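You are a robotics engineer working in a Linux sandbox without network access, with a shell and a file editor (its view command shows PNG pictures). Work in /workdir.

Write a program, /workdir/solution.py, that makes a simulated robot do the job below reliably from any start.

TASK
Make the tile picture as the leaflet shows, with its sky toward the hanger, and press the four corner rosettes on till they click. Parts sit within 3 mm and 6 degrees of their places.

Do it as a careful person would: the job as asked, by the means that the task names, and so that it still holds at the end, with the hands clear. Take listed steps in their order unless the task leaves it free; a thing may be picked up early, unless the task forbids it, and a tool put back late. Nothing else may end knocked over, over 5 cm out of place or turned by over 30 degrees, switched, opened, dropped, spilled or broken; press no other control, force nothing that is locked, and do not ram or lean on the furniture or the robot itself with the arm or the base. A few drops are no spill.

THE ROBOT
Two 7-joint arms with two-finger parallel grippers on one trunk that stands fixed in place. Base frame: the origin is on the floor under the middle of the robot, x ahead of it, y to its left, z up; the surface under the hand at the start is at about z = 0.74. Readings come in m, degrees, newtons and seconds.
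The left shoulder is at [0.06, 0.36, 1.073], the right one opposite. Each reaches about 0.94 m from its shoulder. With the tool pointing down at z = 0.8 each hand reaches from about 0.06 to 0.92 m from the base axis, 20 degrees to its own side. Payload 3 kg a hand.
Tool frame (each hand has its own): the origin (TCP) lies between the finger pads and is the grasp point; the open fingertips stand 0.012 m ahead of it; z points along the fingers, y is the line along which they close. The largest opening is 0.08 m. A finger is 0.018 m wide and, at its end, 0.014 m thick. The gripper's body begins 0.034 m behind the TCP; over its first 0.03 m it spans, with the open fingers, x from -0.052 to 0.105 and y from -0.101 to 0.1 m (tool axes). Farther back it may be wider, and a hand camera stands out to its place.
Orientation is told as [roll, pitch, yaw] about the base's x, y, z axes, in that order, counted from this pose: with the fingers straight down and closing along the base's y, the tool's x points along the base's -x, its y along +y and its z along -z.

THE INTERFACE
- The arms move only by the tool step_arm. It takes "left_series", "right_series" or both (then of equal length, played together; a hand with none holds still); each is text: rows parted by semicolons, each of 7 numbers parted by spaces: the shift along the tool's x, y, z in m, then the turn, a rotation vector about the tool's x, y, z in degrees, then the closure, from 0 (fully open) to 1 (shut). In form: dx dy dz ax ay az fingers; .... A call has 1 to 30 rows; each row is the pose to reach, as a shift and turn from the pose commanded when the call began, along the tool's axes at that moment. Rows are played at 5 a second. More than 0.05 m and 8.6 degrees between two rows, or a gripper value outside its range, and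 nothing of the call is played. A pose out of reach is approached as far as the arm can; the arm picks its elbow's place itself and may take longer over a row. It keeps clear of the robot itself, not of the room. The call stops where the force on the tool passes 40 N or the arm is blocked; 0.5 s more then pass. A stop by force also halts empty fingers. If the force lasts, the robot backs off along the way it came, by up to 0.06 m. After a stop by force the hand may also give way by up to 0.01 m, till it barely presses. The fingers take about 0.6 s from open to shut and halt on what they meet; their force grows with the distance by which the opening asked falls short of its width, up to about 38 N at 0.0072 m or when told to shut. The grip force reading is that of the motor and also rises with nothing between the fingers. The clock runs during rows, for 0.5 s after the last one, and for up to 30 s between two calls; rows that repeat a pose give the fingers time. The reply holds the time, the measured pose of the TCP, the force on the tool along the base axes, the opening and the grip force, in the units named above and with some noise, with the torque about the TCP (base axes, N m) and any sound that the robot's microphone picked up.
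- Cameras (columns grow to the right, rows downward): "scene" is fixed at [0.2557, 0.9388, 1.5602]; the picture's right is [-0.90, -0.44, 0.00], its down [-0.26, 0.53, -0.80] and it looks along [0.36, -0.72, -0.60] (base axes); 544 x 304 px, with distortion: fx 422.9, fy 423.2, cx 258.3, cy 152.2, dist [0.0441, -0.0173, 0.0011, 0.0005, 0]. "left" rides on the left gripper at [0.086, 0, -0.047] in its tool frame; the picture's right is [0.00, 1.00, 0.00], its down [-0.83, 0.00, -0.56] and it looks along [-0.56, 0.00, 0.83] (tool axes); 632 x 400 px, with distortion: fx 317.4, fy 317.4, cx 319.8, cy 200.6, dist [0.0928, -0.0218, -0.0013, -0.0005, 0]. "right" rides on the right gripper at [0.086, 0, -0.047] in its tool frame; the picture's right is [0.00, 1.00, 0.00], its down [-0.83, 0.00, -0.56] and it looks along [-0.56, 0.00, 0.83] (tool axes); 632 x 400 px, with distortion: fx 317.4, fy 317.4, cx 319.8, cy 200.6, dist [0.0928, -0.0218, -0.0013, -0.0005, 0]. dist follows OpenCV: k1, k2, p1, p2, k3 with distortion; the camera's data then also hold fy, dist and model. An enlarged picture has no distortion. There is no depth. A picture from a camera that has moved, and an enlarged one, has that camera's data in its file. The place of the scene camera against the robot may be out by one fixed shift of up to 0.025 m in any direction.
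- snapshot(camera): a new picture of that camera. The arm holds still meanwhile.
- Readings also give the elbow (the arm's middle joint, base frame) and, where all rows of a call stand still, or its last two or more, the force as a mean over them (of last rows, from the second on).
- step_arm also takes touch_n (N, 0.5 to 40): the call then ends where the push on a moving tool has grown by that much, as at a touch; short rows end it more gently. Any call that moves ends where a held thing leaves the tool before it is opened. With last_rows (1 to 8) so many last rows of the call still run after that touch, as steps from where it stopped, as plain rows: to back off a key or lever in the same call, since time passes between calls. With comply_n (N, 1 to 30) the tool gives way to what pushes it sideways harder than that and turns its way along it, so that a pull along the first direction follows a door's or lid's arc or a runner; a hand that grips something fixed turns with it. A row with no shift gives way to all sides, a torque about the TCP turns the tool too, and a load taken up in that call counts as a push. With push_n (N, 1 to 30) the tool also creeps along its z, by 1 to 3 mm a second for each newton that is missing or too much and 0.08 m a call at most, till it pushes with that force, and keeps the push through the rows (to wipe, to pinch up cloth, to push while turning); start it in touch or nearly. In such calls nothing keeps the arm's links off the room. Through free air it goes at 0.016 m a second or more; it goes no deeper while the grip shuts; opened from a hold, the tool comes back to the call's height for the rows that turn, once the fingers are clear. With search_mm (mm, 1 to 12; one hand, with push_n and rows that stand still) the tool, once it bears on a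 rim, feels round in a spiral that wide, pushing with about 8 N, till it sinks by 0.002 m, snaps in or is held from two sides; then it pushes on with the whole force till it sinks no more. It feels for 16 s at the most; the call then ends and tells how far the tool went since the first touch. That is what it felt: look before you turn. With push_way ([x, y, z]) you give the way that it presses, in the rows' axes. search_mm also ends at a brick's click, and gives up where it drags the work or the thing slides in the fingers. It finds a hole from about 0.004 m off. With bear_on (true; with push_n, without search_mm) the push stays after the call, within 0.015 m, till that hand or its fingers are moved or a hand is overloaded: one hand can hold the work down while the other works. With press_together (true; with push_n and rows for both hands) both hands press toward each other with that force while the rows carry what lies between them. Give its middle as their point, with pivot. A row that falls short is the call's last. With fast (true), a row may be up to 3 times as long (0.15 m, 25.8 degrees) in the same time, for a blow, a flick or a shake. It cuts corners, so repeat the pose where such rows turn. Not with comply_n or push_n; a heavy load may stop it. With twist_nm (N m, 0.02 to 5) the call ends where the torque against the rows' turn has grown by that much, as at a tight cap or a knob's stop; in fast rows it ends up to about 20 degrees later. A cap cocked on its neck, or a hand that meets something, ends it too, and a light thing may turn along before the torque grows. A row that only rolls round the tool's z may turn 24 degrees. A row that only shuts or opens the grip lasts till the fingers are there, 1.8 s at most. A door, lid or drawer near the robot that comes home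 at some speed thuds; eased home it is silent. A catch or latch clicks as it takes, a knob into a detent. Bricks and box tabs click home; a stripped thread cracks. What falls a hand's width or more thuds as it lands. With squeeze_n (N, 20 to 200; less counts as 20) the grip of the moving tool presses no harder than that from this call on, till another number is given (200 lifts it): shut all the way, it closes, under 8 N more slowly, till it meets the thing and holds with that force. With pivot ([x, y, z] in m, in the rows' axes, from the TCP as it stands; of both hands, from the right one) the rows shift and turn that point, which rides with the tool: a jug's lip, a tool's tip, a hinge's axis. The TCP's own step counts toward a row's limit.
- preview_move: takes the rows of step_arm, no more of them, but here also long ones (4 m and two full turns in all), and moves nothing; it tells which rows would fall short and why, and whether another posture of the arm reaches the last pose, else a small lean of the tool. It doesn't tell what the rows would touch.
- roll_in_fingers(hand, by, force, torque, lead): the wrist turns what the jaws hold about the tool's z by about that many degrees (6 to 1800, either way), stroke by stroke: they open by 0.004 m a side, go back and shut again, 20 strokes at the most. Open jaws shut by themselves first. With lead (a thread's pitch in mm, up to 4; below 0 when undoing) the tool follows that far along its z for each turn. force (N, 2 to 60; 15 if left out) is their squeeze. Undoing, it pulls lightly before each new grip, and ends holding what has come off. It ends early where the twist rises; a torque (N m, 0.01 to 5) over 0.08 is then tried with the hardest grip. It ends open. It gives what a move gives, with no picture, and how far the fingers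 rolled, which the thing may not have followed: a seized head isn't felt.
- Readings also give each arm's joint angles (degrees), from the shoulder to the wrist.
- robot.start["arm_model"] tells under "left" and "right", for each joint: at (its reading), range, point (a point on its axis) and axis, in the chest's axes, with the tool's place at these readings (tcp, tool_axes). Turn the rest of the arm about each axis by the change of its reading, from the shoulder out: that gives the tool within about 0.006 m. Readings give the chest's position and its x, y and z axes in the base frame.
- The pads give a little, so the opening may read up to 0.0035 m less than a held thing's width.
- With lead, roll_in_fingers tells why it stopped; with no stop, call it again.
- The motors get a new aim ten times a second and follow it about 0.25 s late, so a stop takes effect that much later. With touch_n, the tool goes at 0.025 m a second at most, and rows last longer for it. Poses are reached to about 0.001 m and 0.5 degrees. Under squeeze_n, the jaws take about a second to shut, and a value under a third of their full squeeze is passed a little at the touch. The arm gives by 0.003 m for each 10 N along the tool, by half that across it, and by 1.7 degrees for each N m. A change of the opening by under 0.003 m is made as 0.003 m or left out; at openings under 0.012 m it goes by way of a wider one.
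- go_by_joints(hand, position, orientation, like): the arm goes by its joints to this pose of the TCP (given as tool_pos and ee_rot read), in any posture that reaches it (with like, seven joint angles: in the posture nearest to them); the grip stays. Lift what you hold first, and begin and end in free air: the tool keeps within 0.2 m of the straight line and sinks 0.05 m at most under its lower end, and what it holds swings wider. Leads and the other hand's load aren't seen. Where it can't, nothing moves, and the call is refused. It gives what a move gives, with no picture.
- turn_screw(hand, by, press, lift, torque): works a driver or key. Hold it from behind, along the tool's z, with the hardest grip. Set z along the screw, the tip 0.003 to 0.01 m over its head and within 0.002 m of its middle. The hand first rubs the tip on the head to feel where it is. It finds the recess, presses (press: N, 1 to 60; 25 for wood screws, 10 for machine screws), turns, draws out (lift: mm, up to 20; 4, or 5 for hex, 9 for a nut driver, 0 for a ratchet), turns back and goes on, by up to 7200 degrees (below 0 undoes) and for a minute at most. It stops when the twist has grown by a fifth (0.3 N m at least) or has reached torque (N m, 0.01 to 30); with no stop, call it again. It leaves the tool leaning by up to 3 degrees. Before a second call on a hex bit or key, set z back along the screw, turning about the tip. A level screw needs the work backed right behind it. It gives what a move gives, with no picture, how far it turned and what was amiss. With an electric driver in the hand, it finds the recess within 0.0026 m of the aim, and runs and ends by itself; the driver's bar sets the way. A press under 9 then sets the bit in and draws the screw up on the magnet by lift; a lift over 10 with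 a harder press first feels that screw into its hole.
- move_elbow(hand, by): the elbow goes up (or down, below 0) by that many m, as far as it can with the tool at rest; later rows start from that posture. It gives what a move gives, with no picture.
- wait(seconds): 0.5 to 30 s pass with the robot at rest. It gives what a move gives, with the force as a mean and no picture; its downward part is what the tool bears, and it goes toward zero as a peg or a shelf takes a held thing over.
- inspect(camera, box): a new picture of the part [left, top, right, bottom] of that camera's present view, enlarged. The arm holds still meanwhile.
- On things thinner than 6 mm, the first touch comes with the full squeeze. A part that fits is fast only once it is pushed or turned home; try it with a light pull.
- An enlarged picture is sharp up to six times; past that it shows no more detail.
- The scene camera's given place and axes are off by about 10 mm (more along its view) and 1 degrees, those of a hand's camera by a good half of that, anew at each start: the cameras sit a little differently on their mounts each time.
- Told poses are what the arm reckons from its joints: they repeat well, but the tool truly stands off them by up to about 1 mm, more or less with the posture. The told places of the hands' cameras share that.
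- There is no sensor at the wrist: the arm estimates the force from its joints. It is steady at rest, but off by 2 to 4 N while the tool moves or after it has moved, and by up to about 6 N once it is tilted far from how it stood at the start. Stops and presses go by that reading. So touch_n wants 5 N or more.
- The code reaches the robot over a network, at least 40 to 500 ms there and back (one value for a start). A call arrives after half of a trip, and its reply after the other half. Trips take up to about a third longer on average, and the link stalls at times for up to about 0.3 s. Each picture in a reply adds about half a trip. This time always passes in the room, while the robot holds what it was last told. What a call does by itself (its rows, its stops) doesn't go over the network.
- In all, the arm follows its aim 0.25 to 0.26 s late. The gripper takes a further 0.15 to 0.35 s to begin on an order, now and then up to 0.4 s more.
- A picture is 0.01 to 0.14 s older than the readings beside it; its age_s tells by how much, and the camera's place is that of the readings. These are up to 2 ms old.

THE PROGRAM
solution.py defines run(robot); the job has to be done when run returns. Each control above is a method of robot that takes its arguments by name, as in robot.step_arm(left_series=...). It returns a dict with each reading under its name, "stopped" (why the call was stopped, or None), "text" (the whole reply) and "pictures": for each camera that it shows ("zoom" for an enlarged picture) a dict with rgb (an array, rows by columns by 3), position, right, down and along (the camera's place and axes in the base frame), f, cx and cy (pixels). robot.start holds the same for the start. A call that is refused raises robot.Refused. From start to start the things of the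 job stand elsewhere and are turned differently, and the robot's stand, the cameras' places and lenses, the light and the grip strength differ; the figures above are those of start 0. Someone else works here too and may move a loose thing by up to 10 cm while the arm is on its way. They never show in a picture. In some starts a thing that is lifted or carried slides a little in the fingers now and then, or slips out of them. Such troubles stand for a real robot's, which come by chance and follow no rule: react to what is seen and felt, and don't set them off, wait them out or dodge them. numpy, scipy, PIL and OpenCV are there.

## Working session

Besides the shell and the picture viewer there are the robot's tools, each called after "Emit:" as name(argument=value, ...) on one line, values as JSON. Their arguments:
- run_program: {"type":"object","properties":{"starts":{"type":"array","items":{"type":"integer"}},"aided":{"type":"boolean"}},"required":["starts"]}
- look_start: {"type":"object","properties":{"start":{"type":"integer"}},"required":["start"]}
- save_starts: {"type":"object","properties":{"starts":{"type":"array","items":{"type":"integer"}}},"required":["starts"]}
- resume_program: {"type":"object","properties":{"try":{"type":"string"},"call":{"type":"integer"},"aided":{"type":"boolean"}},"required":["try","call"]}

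Start 0 reads:
t: 0.0
left_tool_pos: [0.5684, 0.194, 1.0592]
left_ee_rot: [0.0, -0.1, 0.0]
left_wrist_force: [0.0, 0.0, 0.0]
left_wrist_torque: [0.0, 0.0, 0.0]
left_finger_gap: 0.08
left_grasp_force: 0.1
left_joint angles: [13.2, -1.5, 4.8, 122.2, 0.1, 59.3, 18.0]
left_elbow: [0.1299, 0.3361, 1.3909]
right_tool_pos: [0.6295, -0.2497, 1.0525]
right_ee_rot: [0.0, 0.0, 0.0]
right_wrist_force: [0.0, 0.0, 0.0]
right_wrist_torque: [0.0, 0.0, 0.0]
right_finger_gap: 0.08
right_grasp_force: 0.0
right_joint angles: [6.2, 6.4, 4.9, 113.2, -0.6, 60.3, 11.4]
right_elbow: [0.1757, -0.3401, 1.378]
chest position: [-0.0, 0.0001, 1.073]
chest axes: [[1.0, -0.0002, 0.0], [0.0002, 1.0, 0.0], [0.0, 0.0, 1.0]]
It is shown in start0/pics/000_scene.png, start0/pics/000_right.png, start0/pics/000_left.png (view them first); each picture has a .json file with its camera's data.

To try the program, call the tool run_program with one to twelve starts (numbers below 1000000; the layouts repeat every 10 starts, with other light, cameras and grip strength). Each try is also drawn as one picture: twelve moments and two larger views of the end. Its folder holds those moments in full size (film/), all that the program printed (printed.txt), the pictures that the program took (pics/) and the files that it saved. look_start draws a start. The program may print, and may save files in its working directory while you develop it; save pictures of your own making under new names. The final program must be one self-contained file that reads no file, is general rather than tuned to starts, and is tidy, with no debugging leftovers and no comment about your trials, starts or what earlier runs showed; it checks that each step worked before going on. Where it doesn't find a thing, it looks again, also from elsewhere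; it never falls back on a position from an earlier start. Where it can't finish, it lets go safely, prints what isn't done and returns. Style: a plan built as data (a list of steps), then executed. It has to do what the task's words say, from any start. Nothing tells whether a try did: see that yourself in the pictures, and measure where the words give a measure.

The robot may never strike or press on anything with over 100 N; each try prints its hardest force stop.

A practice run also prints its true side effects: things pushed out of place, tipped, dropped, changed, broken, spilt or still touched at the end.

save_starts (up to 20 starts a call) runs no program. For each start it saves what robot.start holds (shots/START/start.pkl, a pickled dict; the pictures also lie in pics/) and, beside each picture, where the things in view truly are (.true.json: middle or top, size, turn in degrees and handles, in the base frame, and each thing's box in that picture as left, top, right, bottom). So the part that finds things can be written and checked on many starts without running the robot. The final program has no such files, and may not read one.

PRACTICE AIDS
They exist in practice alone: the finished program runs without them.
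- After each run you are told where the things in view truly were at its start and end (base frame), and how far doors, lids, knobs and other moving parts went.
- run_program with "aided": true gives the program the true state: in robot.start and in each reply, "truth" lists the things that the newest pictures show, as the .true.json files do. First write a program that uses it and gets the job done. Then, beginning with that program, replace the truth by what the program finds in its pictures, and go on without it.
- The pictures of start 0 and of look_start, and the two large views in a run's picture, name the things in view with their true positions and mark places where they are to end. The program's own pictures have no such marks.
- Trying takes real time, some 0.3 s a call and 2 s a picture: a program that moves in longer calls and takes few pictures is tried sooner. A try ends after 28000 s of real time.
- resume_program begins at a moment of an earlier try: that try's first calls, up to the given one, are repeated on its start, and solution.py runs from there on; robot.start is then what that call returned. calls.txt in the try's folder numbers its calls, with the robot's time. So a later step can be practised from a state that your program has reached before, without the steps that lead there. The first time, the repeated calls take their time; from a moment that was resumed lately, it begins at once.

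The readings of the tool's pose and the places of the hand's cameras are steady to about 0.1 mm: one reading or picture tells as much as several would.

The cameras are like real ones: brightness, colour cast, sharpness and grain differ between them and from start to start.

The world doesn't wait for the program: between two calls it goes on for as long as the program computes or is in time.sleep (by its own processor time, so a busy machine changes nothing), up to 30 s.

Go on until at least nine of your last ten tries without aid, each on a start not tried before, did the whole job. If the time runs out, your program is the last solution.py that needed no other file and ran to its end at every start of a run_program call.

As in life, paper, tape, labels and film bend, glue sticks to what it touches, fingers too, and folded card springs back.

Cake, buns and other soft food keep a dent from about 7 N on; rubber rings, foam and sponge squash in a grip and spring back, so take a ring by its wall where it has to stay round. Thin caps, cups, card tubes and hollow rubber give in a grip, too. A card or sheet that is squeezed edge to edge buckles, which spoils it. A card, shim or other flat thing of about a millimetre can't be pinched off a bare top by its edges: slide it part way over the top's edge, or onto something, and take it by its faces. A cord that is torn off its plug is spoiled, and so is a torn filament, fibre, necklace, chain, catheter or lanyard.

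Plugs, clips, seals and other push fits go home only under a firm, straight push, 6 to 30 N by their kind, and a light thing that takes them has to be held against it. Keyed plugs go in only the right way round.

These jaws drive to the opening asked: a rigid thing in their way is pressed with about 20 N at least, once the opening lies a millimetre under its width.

```bash
cd /workdir; ls -laR . | head -50; for f in start0/pics/*.json; do echo $f; cat $f; echo; done; nproc; free -g; python3 -c "import cv2, scipy, numpy; print(cv2.__version__, scipy.__version__, numpy.__version__)"
```

```text
.:
total 16
drwxr-xr-x  4 agent agent 4096 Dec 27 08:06 .
drwxr-xr-x 22 root  root  4096 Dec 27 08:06 ..
drwxr-xr-x  2 agent agent 4096 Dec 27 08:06 pics
drwxr-xr-x  3 agent agent 4096 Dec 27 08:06 start0

./pics:
total 8
drwxr-xr-x 2 agent agent 4096 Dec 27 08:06 .
drwxr-xr-x 4 agent agent 4096 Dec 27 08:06 ..

./start0:
total 12
drwxr-xr-x 3 agent agent 4096 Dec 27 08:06 .
drwxr-xr-x 4 agent agent 4096 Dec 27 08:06 ..
drwxr-xr-x 2 agent agent 4096 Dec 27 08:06 pics

./start0/pics:
total 952
drwxr-xr-x 2 agent agent   4096 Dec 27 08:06 .
drwxr-xr-x 3 agent agent   4096 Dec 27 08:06 ..
-rw-r--r-- 1 agent agent    277 Jan  1  1970 000_left.json
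-rw-r--r-- 1 agent agent 341777 Jan  1  1970 000_left.png
-rw-r--r-- 1 agent agent    274 Jan  1  1970 000_right.json
-rw-r--r-- 1 agent agent 341907 Jan  1  1970 000_right.png
-rw-r--r-- 1 agent agent    276 Jan  1  1970 000_scene.json
-rw-r--r-- 1 agent agent 265365 Jan  1  1970 000_scene.png
start0/pics/000_left.json
{"position": [0.4823, 0.1936, 1.1065], "right": [0.0013, 1.0, -0.0014], "down": [0.8261, -0.0003, 0.5635], "along": [0.5635, -0.0019, -0.8261], "f": 317.4, "cx": 319.8, "cy": 200.6, "fy": 317.4, "dist": [0.0928, -0.0218, -0.0013, -0.0005, 0], "model": "radial", "age_s": 0.107}
start0/pics/000_right.json
{"position": [0.5437, -0.2501, 1.0995], "right": [0.0, 1.0, -0.0013], "down": [0.8263, 0.0007, 0.5633], "along": [0.5633, -0.0012, -0.8263], "f": 317.4, "cx": 319.8, "cy": 200.6, "fy": 317.4, "dist": [0.0928, -0.0218, -0.0013, -0.0005, 0], "model": "radial", "age_s": 0.104}
start0/pics/000_scene.json
{"position": [0.2557, 0.9388, 1.5602], "right": [-0.8965, -0.443, 0.0], "down": [-0.2643, 0.5348, -0.8026], "along": [0.3556, -0.7195, -0.5965], "f": 422.9, "cx": 258.3, "cy": 152.2, "fy": 423.2, "dist": [0.0441, -0.0173, 0.0011, 0.0005, 0], "model": "radial", "age_s": 0.115}
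2
               total        used        free      shared  buff/cache   available
Mem:               3           0           3           0           0           3
Swap:              0           0           0
4.12.0 1.16.1 2.3.5
```

View /workdir/start0/pics/000_scene.png

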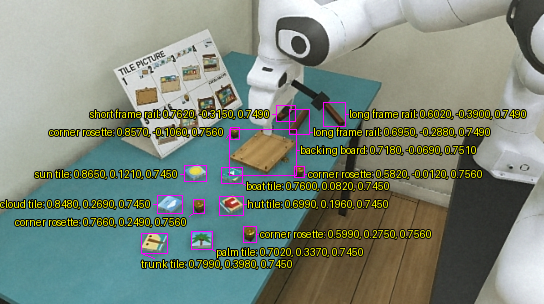

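View /workdir/start0/pics/000_right.png

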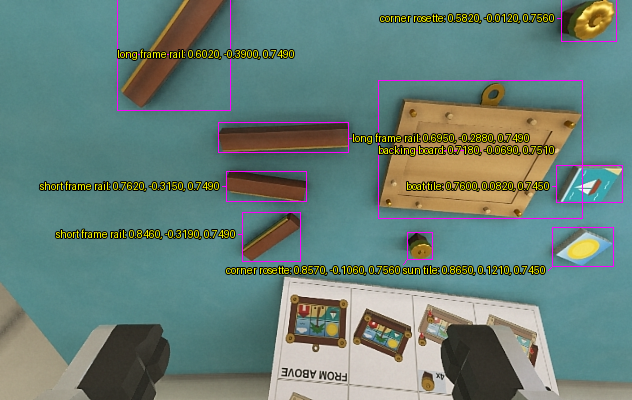

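View /workdir/start0/pics/000_left.png

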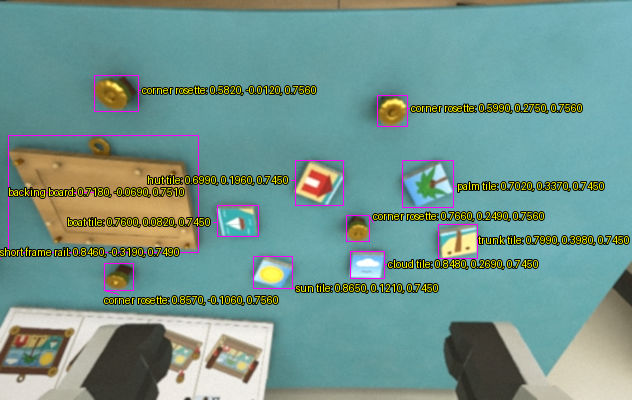

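Emit:
save_starts(starts=[0,1,2,3,4,5,6,7,8,9])

```text
shots/0: start.pkl, pics/000_scene.true.json, pics/000_right.true.json, pics/000_left.true.json
shots/1: start.pkl, pics/000_scene.true.json, pics/000_right.true.json, pics/000_left.true.json
shots/2: start.pkl, pics/000_scene.true.json, pics/000_right.true.json, pics/000_left.true.json
shots/3: start.pkl, pics/000_scene.true.json, pics/000_right.true.json, pics/000_left.true.json
shots/4: start.pkl, pics/000_scene.true.json, pics/000_right.true.json, pics/000_left.true.json
shots/5: start.pkl, pics/000_scene.true.json, pics/000_right.true.json, pics/000_left.true.json
shots/6: start.pkl, pics/000_scene.true.json, pics/000_right.true.json, pics/000_left.true.json
shots/7: start.pkl, pics/000_scene.true.json, pics/000_right.true.json, pics/000_left.true.json
shots/8: start.pkl, pics/000_scene.true.json, pics/000_right.true.json, pics/000_left.true.json
shots/9: start.pkl, pics/000_scene.true.json, pics/000_right.true.json, pics/000_left.true.json
```

Emit:
look_start(start=1)

```text
t: 0.0
left_tool_pos: [0.5999, 0.2484, 1.0868]
left_ee_rot: [0.0, 0.0, 0.1]
left_wrist_force: [0.0, 0.0, 0.0]
left_wrist_torque: [0.0, 0.0, 0.0]
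left_finger_gap: 0.0799
left_grasp_force: 0.0
left_joint angles: [8.8, 0.0, 2.9, 116.2, 0.0, 63.9, 11.7]
left_elbow: [0.1411, 0.3431, 1.3889]
right_tool_pos: [0.5476, -0.2723, 1.0657]
right_ee_rot: [0.0, 0.0, -0.1]
right_wrist_force: [0.0, 0.0, 0.0]
right_wrist_torque: [0.0, 0.0, 0.0]
right_finger_gap: 0.0799
right_grasp_force: 0.1
right_joint angles: [5.5, -8.5, 4.6, 129.2, 0.8, 59.3, 9.6]
right_elbow: [0.0942, -0.35, 1.3981]
chest position: [-0.0001, 0.0001, 1.0731]
chest axes: [[1.0, -0.0002, 0.0], [0.0002, 1.0, 0.0], [0.0, 0.0, 1.0]]
pictures: runs/002_start1/pics/000_scene.png, runs/002_start1/pics/000_right.png, runs/002_start1/pics/000_left.png
```

```bash
cd /workdir; cat shots/0/pics/000_scene.true.json; echo; ls -R shots/0; python3 -c "
import pickle
s=pickle.load(open('shots/0/start.pkl','rb'))
for k,v in s.items():
    if k=='pictures':
        for c,p in v.items(): print(c,{a:(b if a!='rgb' else b.shape) for a,b in p.items()})
    else: print(k,v)
"
```

```text
{"time_s": 0.0, "things": [{"name": "backing board", "centre": [0.718, -0.069, 0.751], "size": [0.186, 0.16, 0.023], "yaw": 85.0, "tilt": 0, "foot_top_z": [0.74, 0.763], "box": [229, 129, 296, 175]}, {"name": "sun tile", "centre": [0.865, 0.121, 0.745], "size": [0.048, 0.048, 0.01], "yaw": -25.0, "tilt": 0, "foot_top_z": [0.74, 0.75], "box": [184, 165, 206, 181]}, {"name": "palm tile", "centre": [0.702, 0.337, 0.745], "size": [0.048, 0.048, 0.01], "yaw": -150.0, "tilt": 0, "foot_top_z": [0.74, 0.75], "box": [191, 231, 212, 249]}, {"name": "cloud tile", "centre": [0.848, 0.269, 0.745], "size": [0.048, 0.048, 0.01], "yaw": 88.0, "tilt": 0, "foot_top_z": [0.74, 0.75], "box": [157, 195, 182, 213]}, {"name": "boat tile", "centre": [0.76, 0.082, 0.745], "size": [0.048, 0.048, 0.01], "yaw": 179.0, "tilt":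 0, "foot_top_z": [0.74, 0.75], "box": [221, 167, 242, 183]}, {"name": "trunk tile", "centre": [0.799, 0.398, 0.745], "size": [0.048, 0.048, 0.01], "yaw": 105.0, "tilt": 0, "foot_top_z": [0.74, 0.75], "box": [141, 233, 167, 253]}, {"name": "hut tile", "centre": [0.699, 0.196, 0.745], "size": [0.048, 0.048, 0.01], "yaw": -26.0, "tilt": 0, "foot_top_z": [0.74, 0.75], "box": [219, 196, 243, 215]}, {"name": "long frame rail", "centre": [0.695, -0.288, 0.749], "size": [0.146, 0.023, 0.018], "yaw": 93.0, "tilt": 0, "foot_top_z": [0.74, 0.758], "box": [289, 109, 309, 134]}, {"name": "long frame rail", "centre": [0.602, -0.39, 0.749], "size": [0.146, 0.023, 0.018], "yaw": -47.0, "tilt": 0, "foot_top_z": [0.74, 0.758], "box": [323, 102, 345, 126]}, {"name": "short frame rail", "centre": [0.762, -0.315, 0.749], "size": [0.097, 0.023, 0.018], "yaw": 81.0, "tilt": 0, "foot_top_z": [0.74, 0.758], "box": [276, 105, 295, 121]}, {"name": "short frame rail", "centre": [0.846, -0.319, 0.749], "size": [0.097, 0.023, 0.018], "yaw": -49.0, "tilt": 0, "foot_top_z": [0.74, 0.758]}, {"name": "corner rosette", "centre": [0.766, 0.249, 0.756], "size": [0.029, 0.029, 0.031], "yaw": -117.0, "tilt": 0, "foot_top_z": [0.74, 0.771], "box": [193, 199, 204, 213]}, {"name": "corner rosette", "centre": [0.582, -0.012, 0.756], "size": [0.029, 0.029, 0.031], "yaw": -156.0, "tilt": 0, "foot_top_z": [0.74, 0.771], "box": [294, 166, 304, 177]}, {"name": "corner rosette", "centre": [0.599, 0.275, 0.756], "size": [0.029, 0.029, 0.031], "yaw": 87.0, "tilt": 0, "foot_top_z": [0.74, 0.771], "box": [243, 226, 256, 242]}, {"name": "corner rosette", "centre": [0.857, -0.106, 0.756], "size": [0.029, 0.029, 0.031], "yaw": -123.0, "tilt": 0, "foot_top_z": [0.74, 0.771], "box": [230, 127, 239, 139]}]}
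shots/0:
pics
start.pkl

shots/0/pics:
000_left.json
000_left.png
000_left.true.json
000_right.json
000_right.png
000_right.true.json
000_scene.json
000_scene.png
000_scene.true.json
stopped None
text t: 0.0
left_tool_pos: [0.5684, 0.194, 1.0592]
left_ee_rot: [0.0, -0.1, 0.0]
left_wrist_force: [0.0, 0.0, 0.0]
left_wrist_torque: [0.0, 0.0, 0.0]
left_finger_gap: 0.08
left_grasp_force: 0.1
left_joint angles: [13.2, -1.5, 4.8, 122.2, 0.1, 59.3, 18.0]
left_elbow: [0.1299, 0.3361, 1.3909]
right_tool_pos: [0.6295, -0.2497, 1.0525]
right_ee_rot: [0.0, 0.0, 0.0]
right_wrist_force: [0.0, 0.0, 0.0]
right_wrist_torque: [0.0, 0.0, 0.0]
right_finger_gap: 0.08
right_grasp_force: 0.0
right_joint angles: [6.2, 6.4, 4.9, 113.2, -0.6, 60.3, 11.4]
right_elbow: [0.1757, -0.3401, 1.378]
chest position: [-0.0, 0.0001, 1.073]
chest axes: [[1.0, -0.0002, 0.0], [0.0002, 1.0, 0.0], [0.0, 0.0, 1.0]]
t 0.0
left_tool_pos [0.5684, 0.194, 1.0592]
left_ee_rot [0.0, -0.1, 0.0]
left_wrist_force [0.0, 0.0, 0.0]
left_wrist_torque [0.0, 0.0, 0.0]
left_finger_gap 0.08
left_grasp_force 0.1
left_joint angles [13.2, -1.5, 4.8, 122.2, 0.1, 59.3, 18.0]
left_elbow [0.1299, 0.3361, 1.3909]
right_tool_pos [0.6295, -0.2497, 1.0525]
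right_ee_rot [0.0, 0.0, 0.0]
right_wrist_force [0.0, 0.0, 0.0]
right_wrist_torque [0.0, 0.0, 0.0]
right_finger_gap 0.08
right_grasp_force 0.0
right_joint angles [6.2, 6.4, 4.9, 113.2, -0.6, 60.3, 11.4]
right_elbow [0.1757, -0.3401, 1.378]
chest position [-0.0, 0.0001, 1.073]
chest axes [[1.0, -0.0002, 0.0], [0.0002, 1.0, 0.0], [0.0, 0.0, 1.0]]
scene {'position': array([0.2557, 0.9388, 1.5602]), 'right': array([-0.8965, -0.443 ,  0.    ]), 'down': array([-0.2643,  0.5348, -0.8026]), 'along': array([ 0.3556, -0.7195, -0.5965]), 'f': 422.9, 'cx': 258.3, 'cy': 152.2, 'fy': 423.2, 'dist': array([ 0.0441, -0.0173,  0.0011,  0.0005,  0.    ]), 'model': 'radial', 'age_s': 0.115, 'rgb': (304, 544, 3)}
right {'position': array([ 0.5437, -0.2501,  1.0995]), 'right': array([ 0.    ,  1.    , -0.0013]), 'down': array([8.263e-01, 7.000e-04, 5.633e-01]), 'along': array([ 0.5633, -0.0012, -0.8263]), 'f': 317.4, 'cx': 319.8, 'cy': 200.6, 'fy': 317.4, 'dist': array([ 0.0928, -0.0218, -0.0013, -0.0005,  0.    ]), 'model': 'radial', 'age_s': 0.104, 'rgb': (400, 632, 3)}
left {'position': array([0.4823, 0.1936, 1.1065]), 'right': array([ 0.0013,  1.    , -0.0014]), 'down': array([ 8.261e-01, -3.000e-04,  5.635e-01]), 'along': array([ 0.5635, -0.0019, -0.8261]), 'f': 317.4, 'cx': 319.8, 'cy': 200.6, 'fy': 317.4, 'dist': array([ 0.0928, -0.0218, -0.0013, -0.0005,  0.    ]), 'model': 'radial', 'age_s': 0.107, 'rgb': (400, 632, 3)}
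arm_model {'left': {'at': [13.25, -1.52, 4.81, 122.19, 0.11, 59.26, 17.98], 'range': [[-164.0, 164.0], [-99.0, 99.0], [-164.0, 164.0], [6.0, 174.0], [-164.0, 164.0], [-33.0, 179.0], [-209.0, 119.0]], 'point': [[0.06, 0.36, 0.0], [0.06, 0.36, 0.0], [0.0519, 0.3619, 0.3159], [0.1303, 0.3364, 0.3181], [0.4844, 0.2212, 0.1931], [0.4844, 0.2212, 0.1931], [0.5682, 0.1941, 0.0862]], 'axis': [[0.0, 0.0, -1.0], [0.2291, 0.9734, 0.0], [0.0258, -0.0061, -0.9997], [0.3098, 0.9508, 0.0022], [-0.8181, 0.2654, 0.5102], [0.3089, 0.9511, 0.0006], [-0.0012, -0.0002, 1.0]], 'slides': [False, False, False, False, False, False, False], 'tcp': [0.5683, 0.1941, -0.0138], 'tool_axes': [[-1.0, 0.0002, -0.0012], [0.0002, 1.0, 0.0002], [0.0012, 0.0002, -1.0]]}, 'right': {'at': [6.25, 6.44, 4.89, 113.24, -0.64, 60.3, 11.37], 'range': [[-164.0, 164.0], [-99.0, 99.0], [-164.0, 164.0], [6.0, 174.0], [-164.0, 164.0], [-33.0, 179.0], [-209.0, 119.0]], 'point': [[0.06, -0.36, 0.0], [0.06, -0.36, 0.0], [0.0952, -0.3561, 0.314], [0.1757, -0.3403, 0.3048], [0.543, -0.267, 0.1865], [0.543, -0.267, 0.1865], [0.6293, -0.2496, 0.0796]], 'axis': [[0.0, 0.0, 1.0], [-0.1088, 0.9941, 0.0], [0.1115, 0.0122, 0.9937], [-0.1926, 0.9812, 0.0096], [0.8518, 0.172, -0.4947], [-0.198, 0.9802, -0.0001], [0.0008, 0.0001, -1.0]], 'slides': [False, False, False, False, False, False, False], 'tcp': [0.6294, -0.2496, -0.0204], 'tool_axes': [[-1.0, -0.0009, -0.0008], [-0.0009, 1.0, 0.0001], [0.0008, 0.0001, -1.0]]}}
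```

View /workdir/runs/002_start1/pics/000_scene.png

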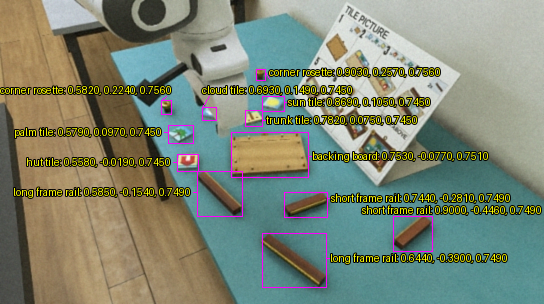

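```bash
cd /workdir; mkdir -p dev; cat > dev/sheet.py <<'E'
import pickle, numpy as np, cv2, json
for grp in range(3):
    rows=[]
    for s in range(grp*4,min(10,grp*4+4)):
        st=pickle.load(open(f'shots/{s}/start.pkl','rb'))
        p=st['pictures']
        sc=np.zeros((400,544,3),np.uint8); a=p['scene']['rgb']; sc[:a.shape[0],:a.shape[1]]=a[:400,:544]
        rows.append(np.hstack([sc,cv2.resize(p['right']['rgb'],(632,400)),cv2.resize(p['left']['rgb'],(632,400))]))
    cv2.imwrite(f'dev/sheet{grp}.png',np.vstack(rows)[...,::-1])
for s in range(10):
    st=pickle.load(open(f'shots/{s}/start.pkl','rb'))
    print('---',s,st['left_tool_pos'],st['right_tool_pos'],st['chest position'],{c:(p['rgb'].shape,p['f']) for c,p in st['pictures'].items()}, st['pictures']['scene']['position'])
    seen={}
    for c in ['scene','left','right']:
        for t in json.load(open(f'shots/{s}/pics/000_{c}.true.json'))['things']:
            seen[(t['name'],tuple(t['centre']))]=t
    for k,t in sorted(seen.items()): print('  ',t['name'],t['centre'],t['size'],t['yaw'],t['tilt'],t['foot_top_z'])
E
python3 dev/sheet.py
```

```text
--- 0 [0.5684, 0.194, 1.0592] [0.6295, -0.2497, 1.0525] [-0.0, 0.0001, 1.073] {'scene': ((304, 544, 3), 422.9), 'right': ((400, 632, 3), 317.4), 'left': ((400, 632, 3), 317.4)} [0.2557 0.9388 1.5602]
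   backing board [0.718, -0.069, 0.751] [0.186, 0.16, 0.023] 85.0 0 [0.74, 0.763]
   boat tile [0.76, 0.082, 0.745] [0.048, 0.048, 0.01] 179.0 0 [0.74, 0.75]
   cloud tile [0.848, 0.269, 0.745] [0.048, 0.048, 0.01] 88.0 0 [0.74, 0.75]
   corner rosette [0.582, -0.012, 0.756] [0.029, 0.029, 0.031] -156.0 0 [0.74, 0.771]
   corner rosette [0.599, 0.275, 0.756] [0.029, 0.029, 0.031] 87.0 0 [0.74, 0.771]
   corner rosette [0.766, 0.249, 0.756] [0.029, 0.029, 0.031] -117.0 0 [0.74, 0.771]
   corner rosette [0.857, -0.106, 0.756] [0.029, 0.029, 0.031] -123.0 0 [0.74, 0.771]
   hut tile [0.699, 0.196, 0.745] [0.048, 0.048, 0.01] -26.0 0 [0.74, 0.75]
   long frame rail [0.602, -0.39, 0.749] [0.146, 0.023, 0.018] -47.0 0 [0.74, 0.758]
   long frame rail [0.695, -0.288, 0.749] [0.146, 0.023, 0.018] 93.0 0 [0.74, 0.758]
   palm tile [0.702, 0.337, 0.745] [0.048, 0.048, 0.01] -150.0 0 [0.74, 0.75]
   short frame rail [0.762, -0.315, 0.749] [0.097, 0.023, 0.018] 81.0 0 [0.74, 0.758]
   short frame rail [0.846, -0.319, 0.749] [0.097, 0.023, 0.018] -49.0 0 [0.74, 0.758]
   sun tile [0.865, 0.121, 0.745] [0.048, 0.048, 0.01] -25.0 0 [0.74, 0.75]
   trunk tile [0.799, 0.398, 0.745] [0.048, 0.048, 0.01] 105.0 0 [0.74, 0.75]
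--- 1 [0.5999, 0.2484, 1.0868] [0.5476, -0.2723, 1.0657] [-0.0001, 0.0001, 1.0731] {'scene': ((304, 544, 3), 422.9), 'right': ((400, 632, 3), 317.4), 'left': ((400, 632, 3), 317.4)} [ 0.3496 -0.7914  1.4662]
   backing board [0.753, -0.077, 0.751] [0.186, 0.16, 0.023] -22.0 0 [0.74, 0.763]
   boat tile [0.718, 0.253, 0.745] [0.048, 0.048, 0.01] 157.0 0 [0.74, 0.75]
   cloud tile [0.693, 0.149, 0.745] [0.048, 0.048, 0.01] 134.0 0 [0.74, 0.75]
   corner rosette [0.582, 0.224, 0.756] [0.029, 0.029, 0.031] 172.0 0 [0.74, 0.771]
   corner rosette [0.597, 0.346, 0.756] [0.029, 0.029, 0.031] 90.0 0 [0.74, 0.771]
   corner rosette [0.728, 0.433, 0.756] [0.029, 0.029, 0.031] -22.0 0 [0.74, 0.771]
   corner rosette [0.903, 0.257, 0.756] [0.029, 0.029, 0.031] -33.0 0 [0.74, 0.771]
   hut tile [0.558, -0.019, 0.745] [0.048, 0.048, 0.01] 156.0 0 [0.74, 0.75]
   long frame rail [0.585, -0.154, 0.749] [0.146, 0.023, 0.018] 102.0 0 [0.74, 0.758]
   long frame rail [0.644, -0.39, 0.749] [0.146, 0.023, 0.018] -70.0 0 [0.74, 0.758]
   palm tile [0.579, 0.097, 0.745] [0.048, 0.048, 0.01] -73.0 0 [0.74, 0.75]
   short frame rail [0.744, -0.281, 0.749] [0.097, 0.023, 0.018] -3.0 0 [0.74, 0.758]
   short frame rail [0.9, -0.446, 0.749] [0.097, 0.023, 0.018] -168.0 0 [0.74, 0.758]
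   sun tile [0.869, 0.105, 0.745] [0.048, 0.048, 0.01] -141.0 0 [0.74, 0.75]
   trunk tile [0.782, 0.075, 0.745] [0.048, 0.048, 0.01] -4.0 0 [0.74, 0.75]
--- 2 [0.5914, 0.2443, 1.0138] [0.5742, -0.3664, 1.0056] [-0.0, -0.0001, 1.0729] {'scene': ((304, 544, 3), 314.2), 'right': ((400, 632, 3), 317.4), 'left': ((400, 632, 3), 317.4)} [ 0.5333 -0.9491  1.4268]
   backing board [0.812, -0.152, 0.751] [0.186, 0.16, 0.023] -90.0 0 [0.74, 0.763]
   boat tile [0.626, 0.02, 0.745] [0.048, 0.048, 0.01] -162.0 0 [0.74, 0.75]
   cloud tile [0.696, 0.237, 0.745] [0.048, 0.048, 0.01] 91.0 0 [0.74, 0.75]
   corner rosette [0.629, 0.208, 0.756] [0.029, 0.029, 0.031] 133.0 0 [0.74, 0.771]
   corner rosette [0.631, 0.102, 0.756] [0.029, 0.029, 0.031] 173.0 0 [0.74, 0.771]
   corner rosette [0.741, 0.165, 0.756] [0.029, 0.029, 0.031] 159.0 0 [0.74, 0.771]
   corner rosette [0.76, 0.009, 0.756] [0.029, 0.029, 0.031] -1.0 0 [0.74, 0.771]
   hut tile [0.835, 0.043, 0.745] [0.048, 0.048, 0.01] -88.0 0 [0.74, 0.75]
   long frame rail [0.59, -0.289, 0.749] [0.146, 0.023, 0.018] 120.0 0 [0.74, 0.758]
   long frame rail [0.764, -0.495, 0.749] [0.146, 0.023, 0.018] -98.0 0 [0.74, 0.758]
   palm tile [0.844, 0.161, 0.745] [0.048, 0.048, 0.01] -98.0 0 [0.74, 0.75]
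   short frame rail [0.581, -0.453, 0.749] [0.097, 0.023, 0.018] 103.0 0 [0.74, 0.758]
   short frame rail [0.715, -0.626, 0.749] [0.097, 0.023, 0.018] 154.0 0 [0.74, 0.758]
   sun tile [0.667, -0.432, 0.745] [0.048, 0.048, 0.01] 132.0 0 [0.74, 0.75]
   trunk tile [0.683, -0.06, 0.745] [0.048, 0.048, 0.01] -168.0 0 [0.74, 0.75]
--- 3 [0.5115, 0.1545, 1.0038] [0.6014, -0.2302, 1.0762] [-0.0, 0.0001, 1.0729] {'scene': ((304, 544, 3), 304.0), 'right': ((400, 632, 3), 317.4), 'left': ((400, 632, 3), 317.4)} [0.4359 0.4004 1.6368]
   backing board [0.776, -0.19, 0.751] [0.186, 0.16, 0.023] -91.0 0 [0.74, 0.763]
   boat tile [0.657, 0.073, 0.745] [0.048, 0.048, 0.01] -163.0 0 [0.74, 0.75]
   cloud tile [0.671, 0.332, 0.745] [0.048, 0.048, 0.01] -158.0 0 [0.74, 0.75]
   corner rosette [0.589, -0.053, 0.756] [0.029, 0.029, 0.031] 9.0 0 [0.74, 0.771]
   corner rosette [0.653, 0.255, 0.756] [0.029, 0.029, 0.031] -67.0 0 [0.74, 0.771]
   corner rosette [0.67, 0.195, 0.756] [0.029, 0.029, 0.031] -59.0 0 [0.74, 0.771]
   corner rosette [0.738, 0.099, 0.756] [0.029, 0.029, 0.031] 175.0 0 [0.74, 0.771]
   hut tile [0.677, -0.022, 0.745] [0.048, 0.048, 0.01] -71.0 0 [0.74, 0.75]
   long frame rail [0.598, -0.179, 0.749] [0.146, 0.023, 0.018] -71.0 0 [0.74, 0.758]
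   long frame rail [0.618, -0.469, 0.749] [0.146, 0.023, 0.018] -60.0 0 [0.74, 0.758]
   palm tile [0.872, 0.238, 0.745] [0.048, 0.048, 0.01] -126.0 0 [0.74, 0.75]
   short frame rail [0.624, -0.297, 0.749] [0.097, 0.023, 0.018] 23.0 0 [0.74, 0.758]
   short frame rail [0.799, -0.411, 0.749] [0.097, 0.023, 0.018] -138.0 0 [0.74, 0.758]
   sun tile [0.824, 0.134, 0.745] [0.048, 0.048, 0.01] 117.0 0 [0.74, 0.75]
   trunk tile [0.753, 0.232, 0.745] [0.048, 0.048, 0.01] 165.0 0 [0.74, 0.75]
--- 4 [0.5527, 0.2285, 0.9866] [0.4976, -0.2956, 0.9856] [0.0001, 0.0, 1.073] {'scene': ((304, 544, 3), 298.3), 'right': ((400, 632, 3), 317.4), 'left': ((400, 632, 3), 317.4)} [ 0.4794 -0.5759  1.6456]
   backing board [0.728, -0.172, 0.751] [0.186, 0.16, 0.023] 92.0 0 [0.74, 0.763]
   boat tile [0.613, 0.003, 0.745] [0.048, 0.048, 0.01] 48.0 0 [0.74, 0.75]
   cloud tile [0.784, 0.272, 0.745] [0.048, 0.048, 0.01] 46.0 0 [0.74, 0.75]
   corner rosette [0.626, 0.184, 0.756] [0.029, 0.029, 0.031] -9.0 0 [0.74, 0.771]
   corner rosette [0.653, 0.26, 0.756] [0.029, 0.029, 0.031] -39.0 0 [0.74, 0.771]
   corner rosette [0.89, -0.103, 0.756] [0.029, 0.029, 0.031] -127.0 0 [0.74, 0.771]
   corner rosette [0.913, 0.142, 0.756] [0.029, 0.029, 0.031] 66.0 0 [0.74, 0.771]
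   hut tile [0.722, 0.371, 0.745] [0.048, 0.048, 0.01] -152.0 0 [0.74, 0.75]
   long frame rail [0.577, -0.187, 0.749] [0.146, 0.023, 0.018] -69.0 0 [0.74, 0.758]
   long frame rail [0.689, -0.373, 0.749] [0.146, 0.023, 0.018] -32.0 0 [0.74, 0.758]
   palm tile [0.747, 0.037, 0.745] [0.048, 0.048, 0.01] -32.0 0 [0.74, 0.75]
   short frame rail [0.784, -0.507, 0.749] [0.097, 0.023, 0.018] -158.0 0 [0.74, 0.758]
   short frame rail [0.855, -0.396, 0.749] [0.097, 0.023, 0.018] 168.0 0 [0.74, 0.758]
   sun tile [0.835, 0.139, 0.745] [0.048, 0.048, 0.01] -41.0 0 [0.74, 0.75]
   trunk tile [0.61, 0.111, 0.745] [0.048, 0.048, 0.01] 2.0 0 [0.74, 0.75]
--- 5 [0.5274, 0.2754, 1.0763] [0.6398, -0.2171, 1.0402] [-0.0003, 0.0, 1.073] {'scene': ((304, 544, 3), 422.9), 'right': ((400, 632, 3), 317.4), 'left': ((400, 632, 3), 317.4)} [0.3098 1.0763 1.5215]
   backing board [0.698, -0.056, 0.751] [0.186, 0.16, 0.023] 172.0 0 [0.74, 0.763]
   boat tile [0.794, 0.353, 0.745] [0.048, 0.048, 0.01] 126.0 0 [0.74, 0.75]
   cloud tile [0.764, 0.208, 0.745] [0.048, 0.048, 0.01] 96.0 0 [0.74, 0.75]
   corner rosette [0.592, 0.323, 0.756] [0.029, 0.029, 0.031] 20.0 0 [0.74, 0.771]
   corner rosette [0.623, 0.097, 0.756] [0.029, 0.029, 0.031] 35.0 0 [0.74, 0.771]
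   corner rosette [0.788, 0.099, 0.756] [0.029, 0.029, 0.031] 8.0 0 [0.74, 0.771]
   corner rosette [0.851, 0.045, 0.756] [0.029, 0.029, 0.031] 114.0 0 [0.74, 0.771]
   hut tile [0.854, 0.453, 0.745] [0.048, 0.048, 0.01] -65.0 0 [0.74, 0.75]
   long frame rail [0.544, 0.042, 0.749] [0.146, 0.023, 0.018] -83.0 0 [0.74, 0.758]
   long frame rail [0.615, -0.354, 0.749] [0.146, 0.023, 0.018] 79.0 0 [0.74, 0.758]
   palm tile [0.711, 0.385, 0.745] [0.048, 0.048, 0.01] -92.0 0 [0.74, 0.75]
   short frame rail [0.546, -0.253, 0.749] [0.097, 0.023, 0.018] -94.0 0 [0.74, 0.758]
   short frame rail [0.833, -0.343, 0.749] [0.097, 0.023, 0.018] 75.0 0 [0.74, 0.758]
   sun tile [0.932, 0.336, 0.745] [0.048, 0.048, 0.01] -4.0 0 [0.74, 0.75]
   trunk tile [0.651, 0.474, 0.745] [0.048, 0.048, 0.01] 64.0 0 [0.74, 0.75]
--- 6 [0.6464, 0.2072, 1.0106] [0.4673, -0.2219, 1.0591] [-0.0001, -0.0001, 1.0731] {'scene': ((304, 544, 3), 369.4), 'right': ((400, 632, 3), 317.4), 'left': ((400, 632, 3), 317.4)} [ 0.4069 -0.7834  1.4459]
   backing board [0.807, -0.113, 0.751] [0.186, 0.16, 0.023] -137.0 0 [0.74, 0.763]
   boat tile [0.767, 0.389, 0.745] [0.048, 0.048, 0.01] 46.0 0 [0.74, 0.75]
   cloud tile [0.852, 0.065, 0.745] [0.048, 0.048, 0.01] 165.0 0 [0.74, 0.75]
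   corner rosette [0.657, 0.165, 0.756] [0.029, 0.029, 0.031] 160.0 0 [0.74, 0.771]
   corner rosette [0.794, 0.219, 0.756] [0.029, 0.029, 0.031] 88.0 0 [0.74, 0.771]
   corner rosette [0.804, 0.161, 0.756] [0.029, 0.029, 0.031] -12.0 0 [0.74, 0.771]
   corner rosette [0.896, 0.385, 0.756] [0.029, 0.029, 0.031] -146.0 0 [0.74, 0.771]
   hut tile [0.575, 0.151, 0.745] [0.048, 0.048, 0.01] 40.0 0 [0.74, 0.75]
   long frame rail [0.618, -0.148, 0.749] [0.146, 0.023, 0.018] 61.0 0 [0.74, 0.758]
   long frame rail [0.767, -0.447, 0.749] [0.146, 0.023, 0.018] 120.0 0 [0.74, 0.758]
   palm tile [0.767, 0.294, 0.745] [0.048, 0.048, 0.01] -69.0 0 [0.74, 0.75]
   short frame rail [0.589, -0.296, 0.749] [0.097, 0.023, 0.018] -158.0 0 [0.74, 0.758]
   short frame rail [0.792, -0.304, 0.749] [0.097, 0.023, 0.018] -178.0 0 [0.74, 0.758]
   sun tile [0.685, 0.337, 0.745] [0.048, 0.048, 0.01] 28.0 0 [0.74, 0.75]
   trunk tile [0.623, 0.05, 0.745] [0.048, 0.048, 0.01] -137.0 0 [0.74, 0.75]
--- 7 [0.4753, 0.2672, 1.0053] [0.5939, -0.1925, 1.0777] [0.0001, 0.0001, 1.0731] {'scene': ((304, 544, 3), 315.8), 'right': ((400, 632, 3), 317.4), 'left': ((400, 632, 3), 317.4)} [0.3963 0.5575 1.6804]
   backing board [0.798, -0.111, 0.751] [0.186, 0.16, 0.023] 41.0 0 [0.74, 0.763]
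   boat tile [0.654, 0.105, 0.745] [0.048, 0.048, 0.01] -81.0 0 [0.74, 0.75]
   cloud tile [0.571, 0.272, 0.745] [0.048, 0.048, 0.01] 165.0 0 [0.74, 0.75]
   corner rosette [0.681, 0.352, 0.756] [0.029, 0.029, 0.031] -64.0 0 [0.74, 0.771]
   corner rosette [0.782, 0.099, 0.756] [0.029, 0.029, 0.031] 32.0 0 [0.74, 0.771]
   corner rosette [0.8, 0.205, 0.756] [0.029, 0.029, 0.031] 151.0 0 [0.74, 0.771]
   corner rosette [0.903, 0.21, 0.756] [0.029, 0.029, 0.031] -136.0 0 [0.74, 0.771]
   hut tile [0.803, 0.29, 0.745] [0.048, 0.048, 0.01] -24.0 0 [0.74, 0.75]
   long frame rail [0.611, -0.211, 0.749] [0.146, 0.023, 0.018] 75.0 0 [0.74, 0.758]
   long frame rail [0.634, -0.372, 0.749] [0.146, 0.023, 0.018] 47.0 0 [0.74, 0.758]
   palm tile [0.651, 0.271, 0.745] [0.048, 0.048, 0.01] 21.0 0 [0.74, 0.75]
   short frame rail [0.834, -0.282, 0.749] [0.097, 0.023, 0.018] 168.0 0 [0.74, 0.758]
   short frame rail [0.863, -0.422, 0.749] [0.097, 0.023, 0.018] -154.0 0 [0.74, 0.758]
   sun tile [0.614, -0.04, 0.745] [0.048, 0.048, 0.01] -9.0 0 [0.74, 0.75]
   trunk tile [0.724, 0.444, 0.745] [0.048, 0.048, 0.01] -119.0 0 [0.74, 0.75]
--- 8 [0.4599, 0.2957, 1.0669] [0.5269, -0.1706, 0.987] [-0.0002, 0.0001, 1.0731] {'scene': ((304, 544, 3), 277.0), 'right': ((400, 632, 3), 317.4), 'left': ((400, 632, 3), 317.4)} [0.5268 0.7963 1.4716]
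   backing board [0.705, 0.056, 0.751] [0.186, 0.16, 0.023] 55.0 0 [0.74, 0.763]
   boat tile [0.667, 0.397, 0.745] [0.048, 0.048, 0.01] -106.0 0 [0.74, 0.75]
   cloud tile [0.735, 0.239, 0.745] [0.048, 0.048, 0.01] 14.0 0 [0.74, 0.75]
   corner rosette [0.747, 0.321, 0.756] [0.029, 0.029, 0.031] -173.0 0 [0.74, 0.771]
   corner rosette [0.832, 0.441, 0.756] [0.029, 0.029, 0.031] 23.0 0 [0.74, 0.771]
   corner rosette [0.864, 0.013, 0.756] [0.029, 0.029, 0.031] -4.0 0 [0.74, 0.771]
   corner rosette [0.928, 0.425, 0.756] [0.029, 0.029, 0.031] -118.0 0 [0.74, 0.771]
   hut tile [0.616, 0.313, 0.745] [0.048, 0.048, 0.01] -91.0 0 [0.74, 0.75]
   long frame rail [0.612, -0.297, 0.749] [0.146, 0.023, 0.018] 92.0 0 [0.74, 0.758]
   long frame rail [0.792, -0.22, 0.749] [0.146, 0.023, 0.018] 153.0 0 [0.74, 0.758]
   palm tile [0.893, 0.338, 0.745] [0.048, 0.048, 0.01] -117.0 0 [0.74, 0.75]
   short frame rail [0.756, -0.115, 0.749] [0.097, 0.023, 0.018] 28.0 0 [0.74, 0.758]
   short frame rail [0.782, -0.328, 0.749] [0.097, 0.023, 0.018] 69.0 0 [0.74, 0.758]
   sun tile [0.545, 0.239, 0.745] [0.048, 0.048, 0.01] -94.0 0 [0.74, 0.75]
   trunk tile [0.619, 0.495, 0.745] [0.048, 0.048, 0.01] -136.0 0 [0.74, 0.75]
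--- 9 [0.5521, 0.1874, 1.0692] [0.5429, -0.2815, 1.0158] [0.0001, 0.0001, 1.0728] {'scene': ((304, 544, 3), 422.9), 'right': ((400, 632, 3), 317.4), 'left': ((400, 632, 3), 317.4)} [0.2094 0.8618 1.1379]
   backing board [0.746, -0.04, 0.751] [0.186, 0.16, 0.023] -90.0 0 [0.74, 0.763]
   boat tile [0.716, 0.215, 0.745] [0.048, 0.048, 0.01] -1.0 0 [0.74, 0.75]
   cloud tile [0.597, -0.106, 0.745] [0.048, 0.048, 0.01] -58.0 0 [0.74, 0.75]
   corner rosette [0.578, 0.205, 0.756] [0.029, 0.029, 0.031] 13.0 0 [0.74, 0.771]
   corner rosette [0.651, 0.323, 0.756] [0.029, 0.029, 0.031] 104.0 0 [0.74, 0.771]
   corner rosette [0.823, 0.161, 0.756] [0.029, 0.029, 0.031] -94.0 0 [0.74, 0.771]
   corner rosette [0.861, 0.281, 0.756] [0.029, 0.029, 0.031] 83.0 0 [0.74, 0.771]
   hut tile [0.592, 0.048, 0.745] [0.048, 0.048, 0.01] 61.0 0 [0.74, 0.75]
   long frame rail [0.603, -0.25, 0.749] [0.146, 0.023, 0.018] -120.0 0 [0.74, 0.758]
   long frame rail [0.741, -0.248, 0.749] [0.146, 0.023, 0.018] 152.0 0 [0.74, 0.758]
   palm tile [0.759, 0.494, 0.745] [0.048, 0.048, 0.01] 136.0 0 [0.74, 0.75]
   short frame rail [0.602, -0.381, 0.749] [0.097, 0.023, 0.018] -154.0 0 [0.74, 0.758]
   short frame rail [0.744, -0.169, 0.749] [0.097, 0.023, 0.018] 173.0 0 [0.74, 0.758]
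   sun tile [0.714, 0.11, 0.745] [0.048, 0.048, 0.01] -2.0 0 [0.74, 0.75]
   trunk tile [0.579, 0.335, 0.745] [0.048, 0.048, 0.01] 123.0 0 [0.74, 0.75]
```

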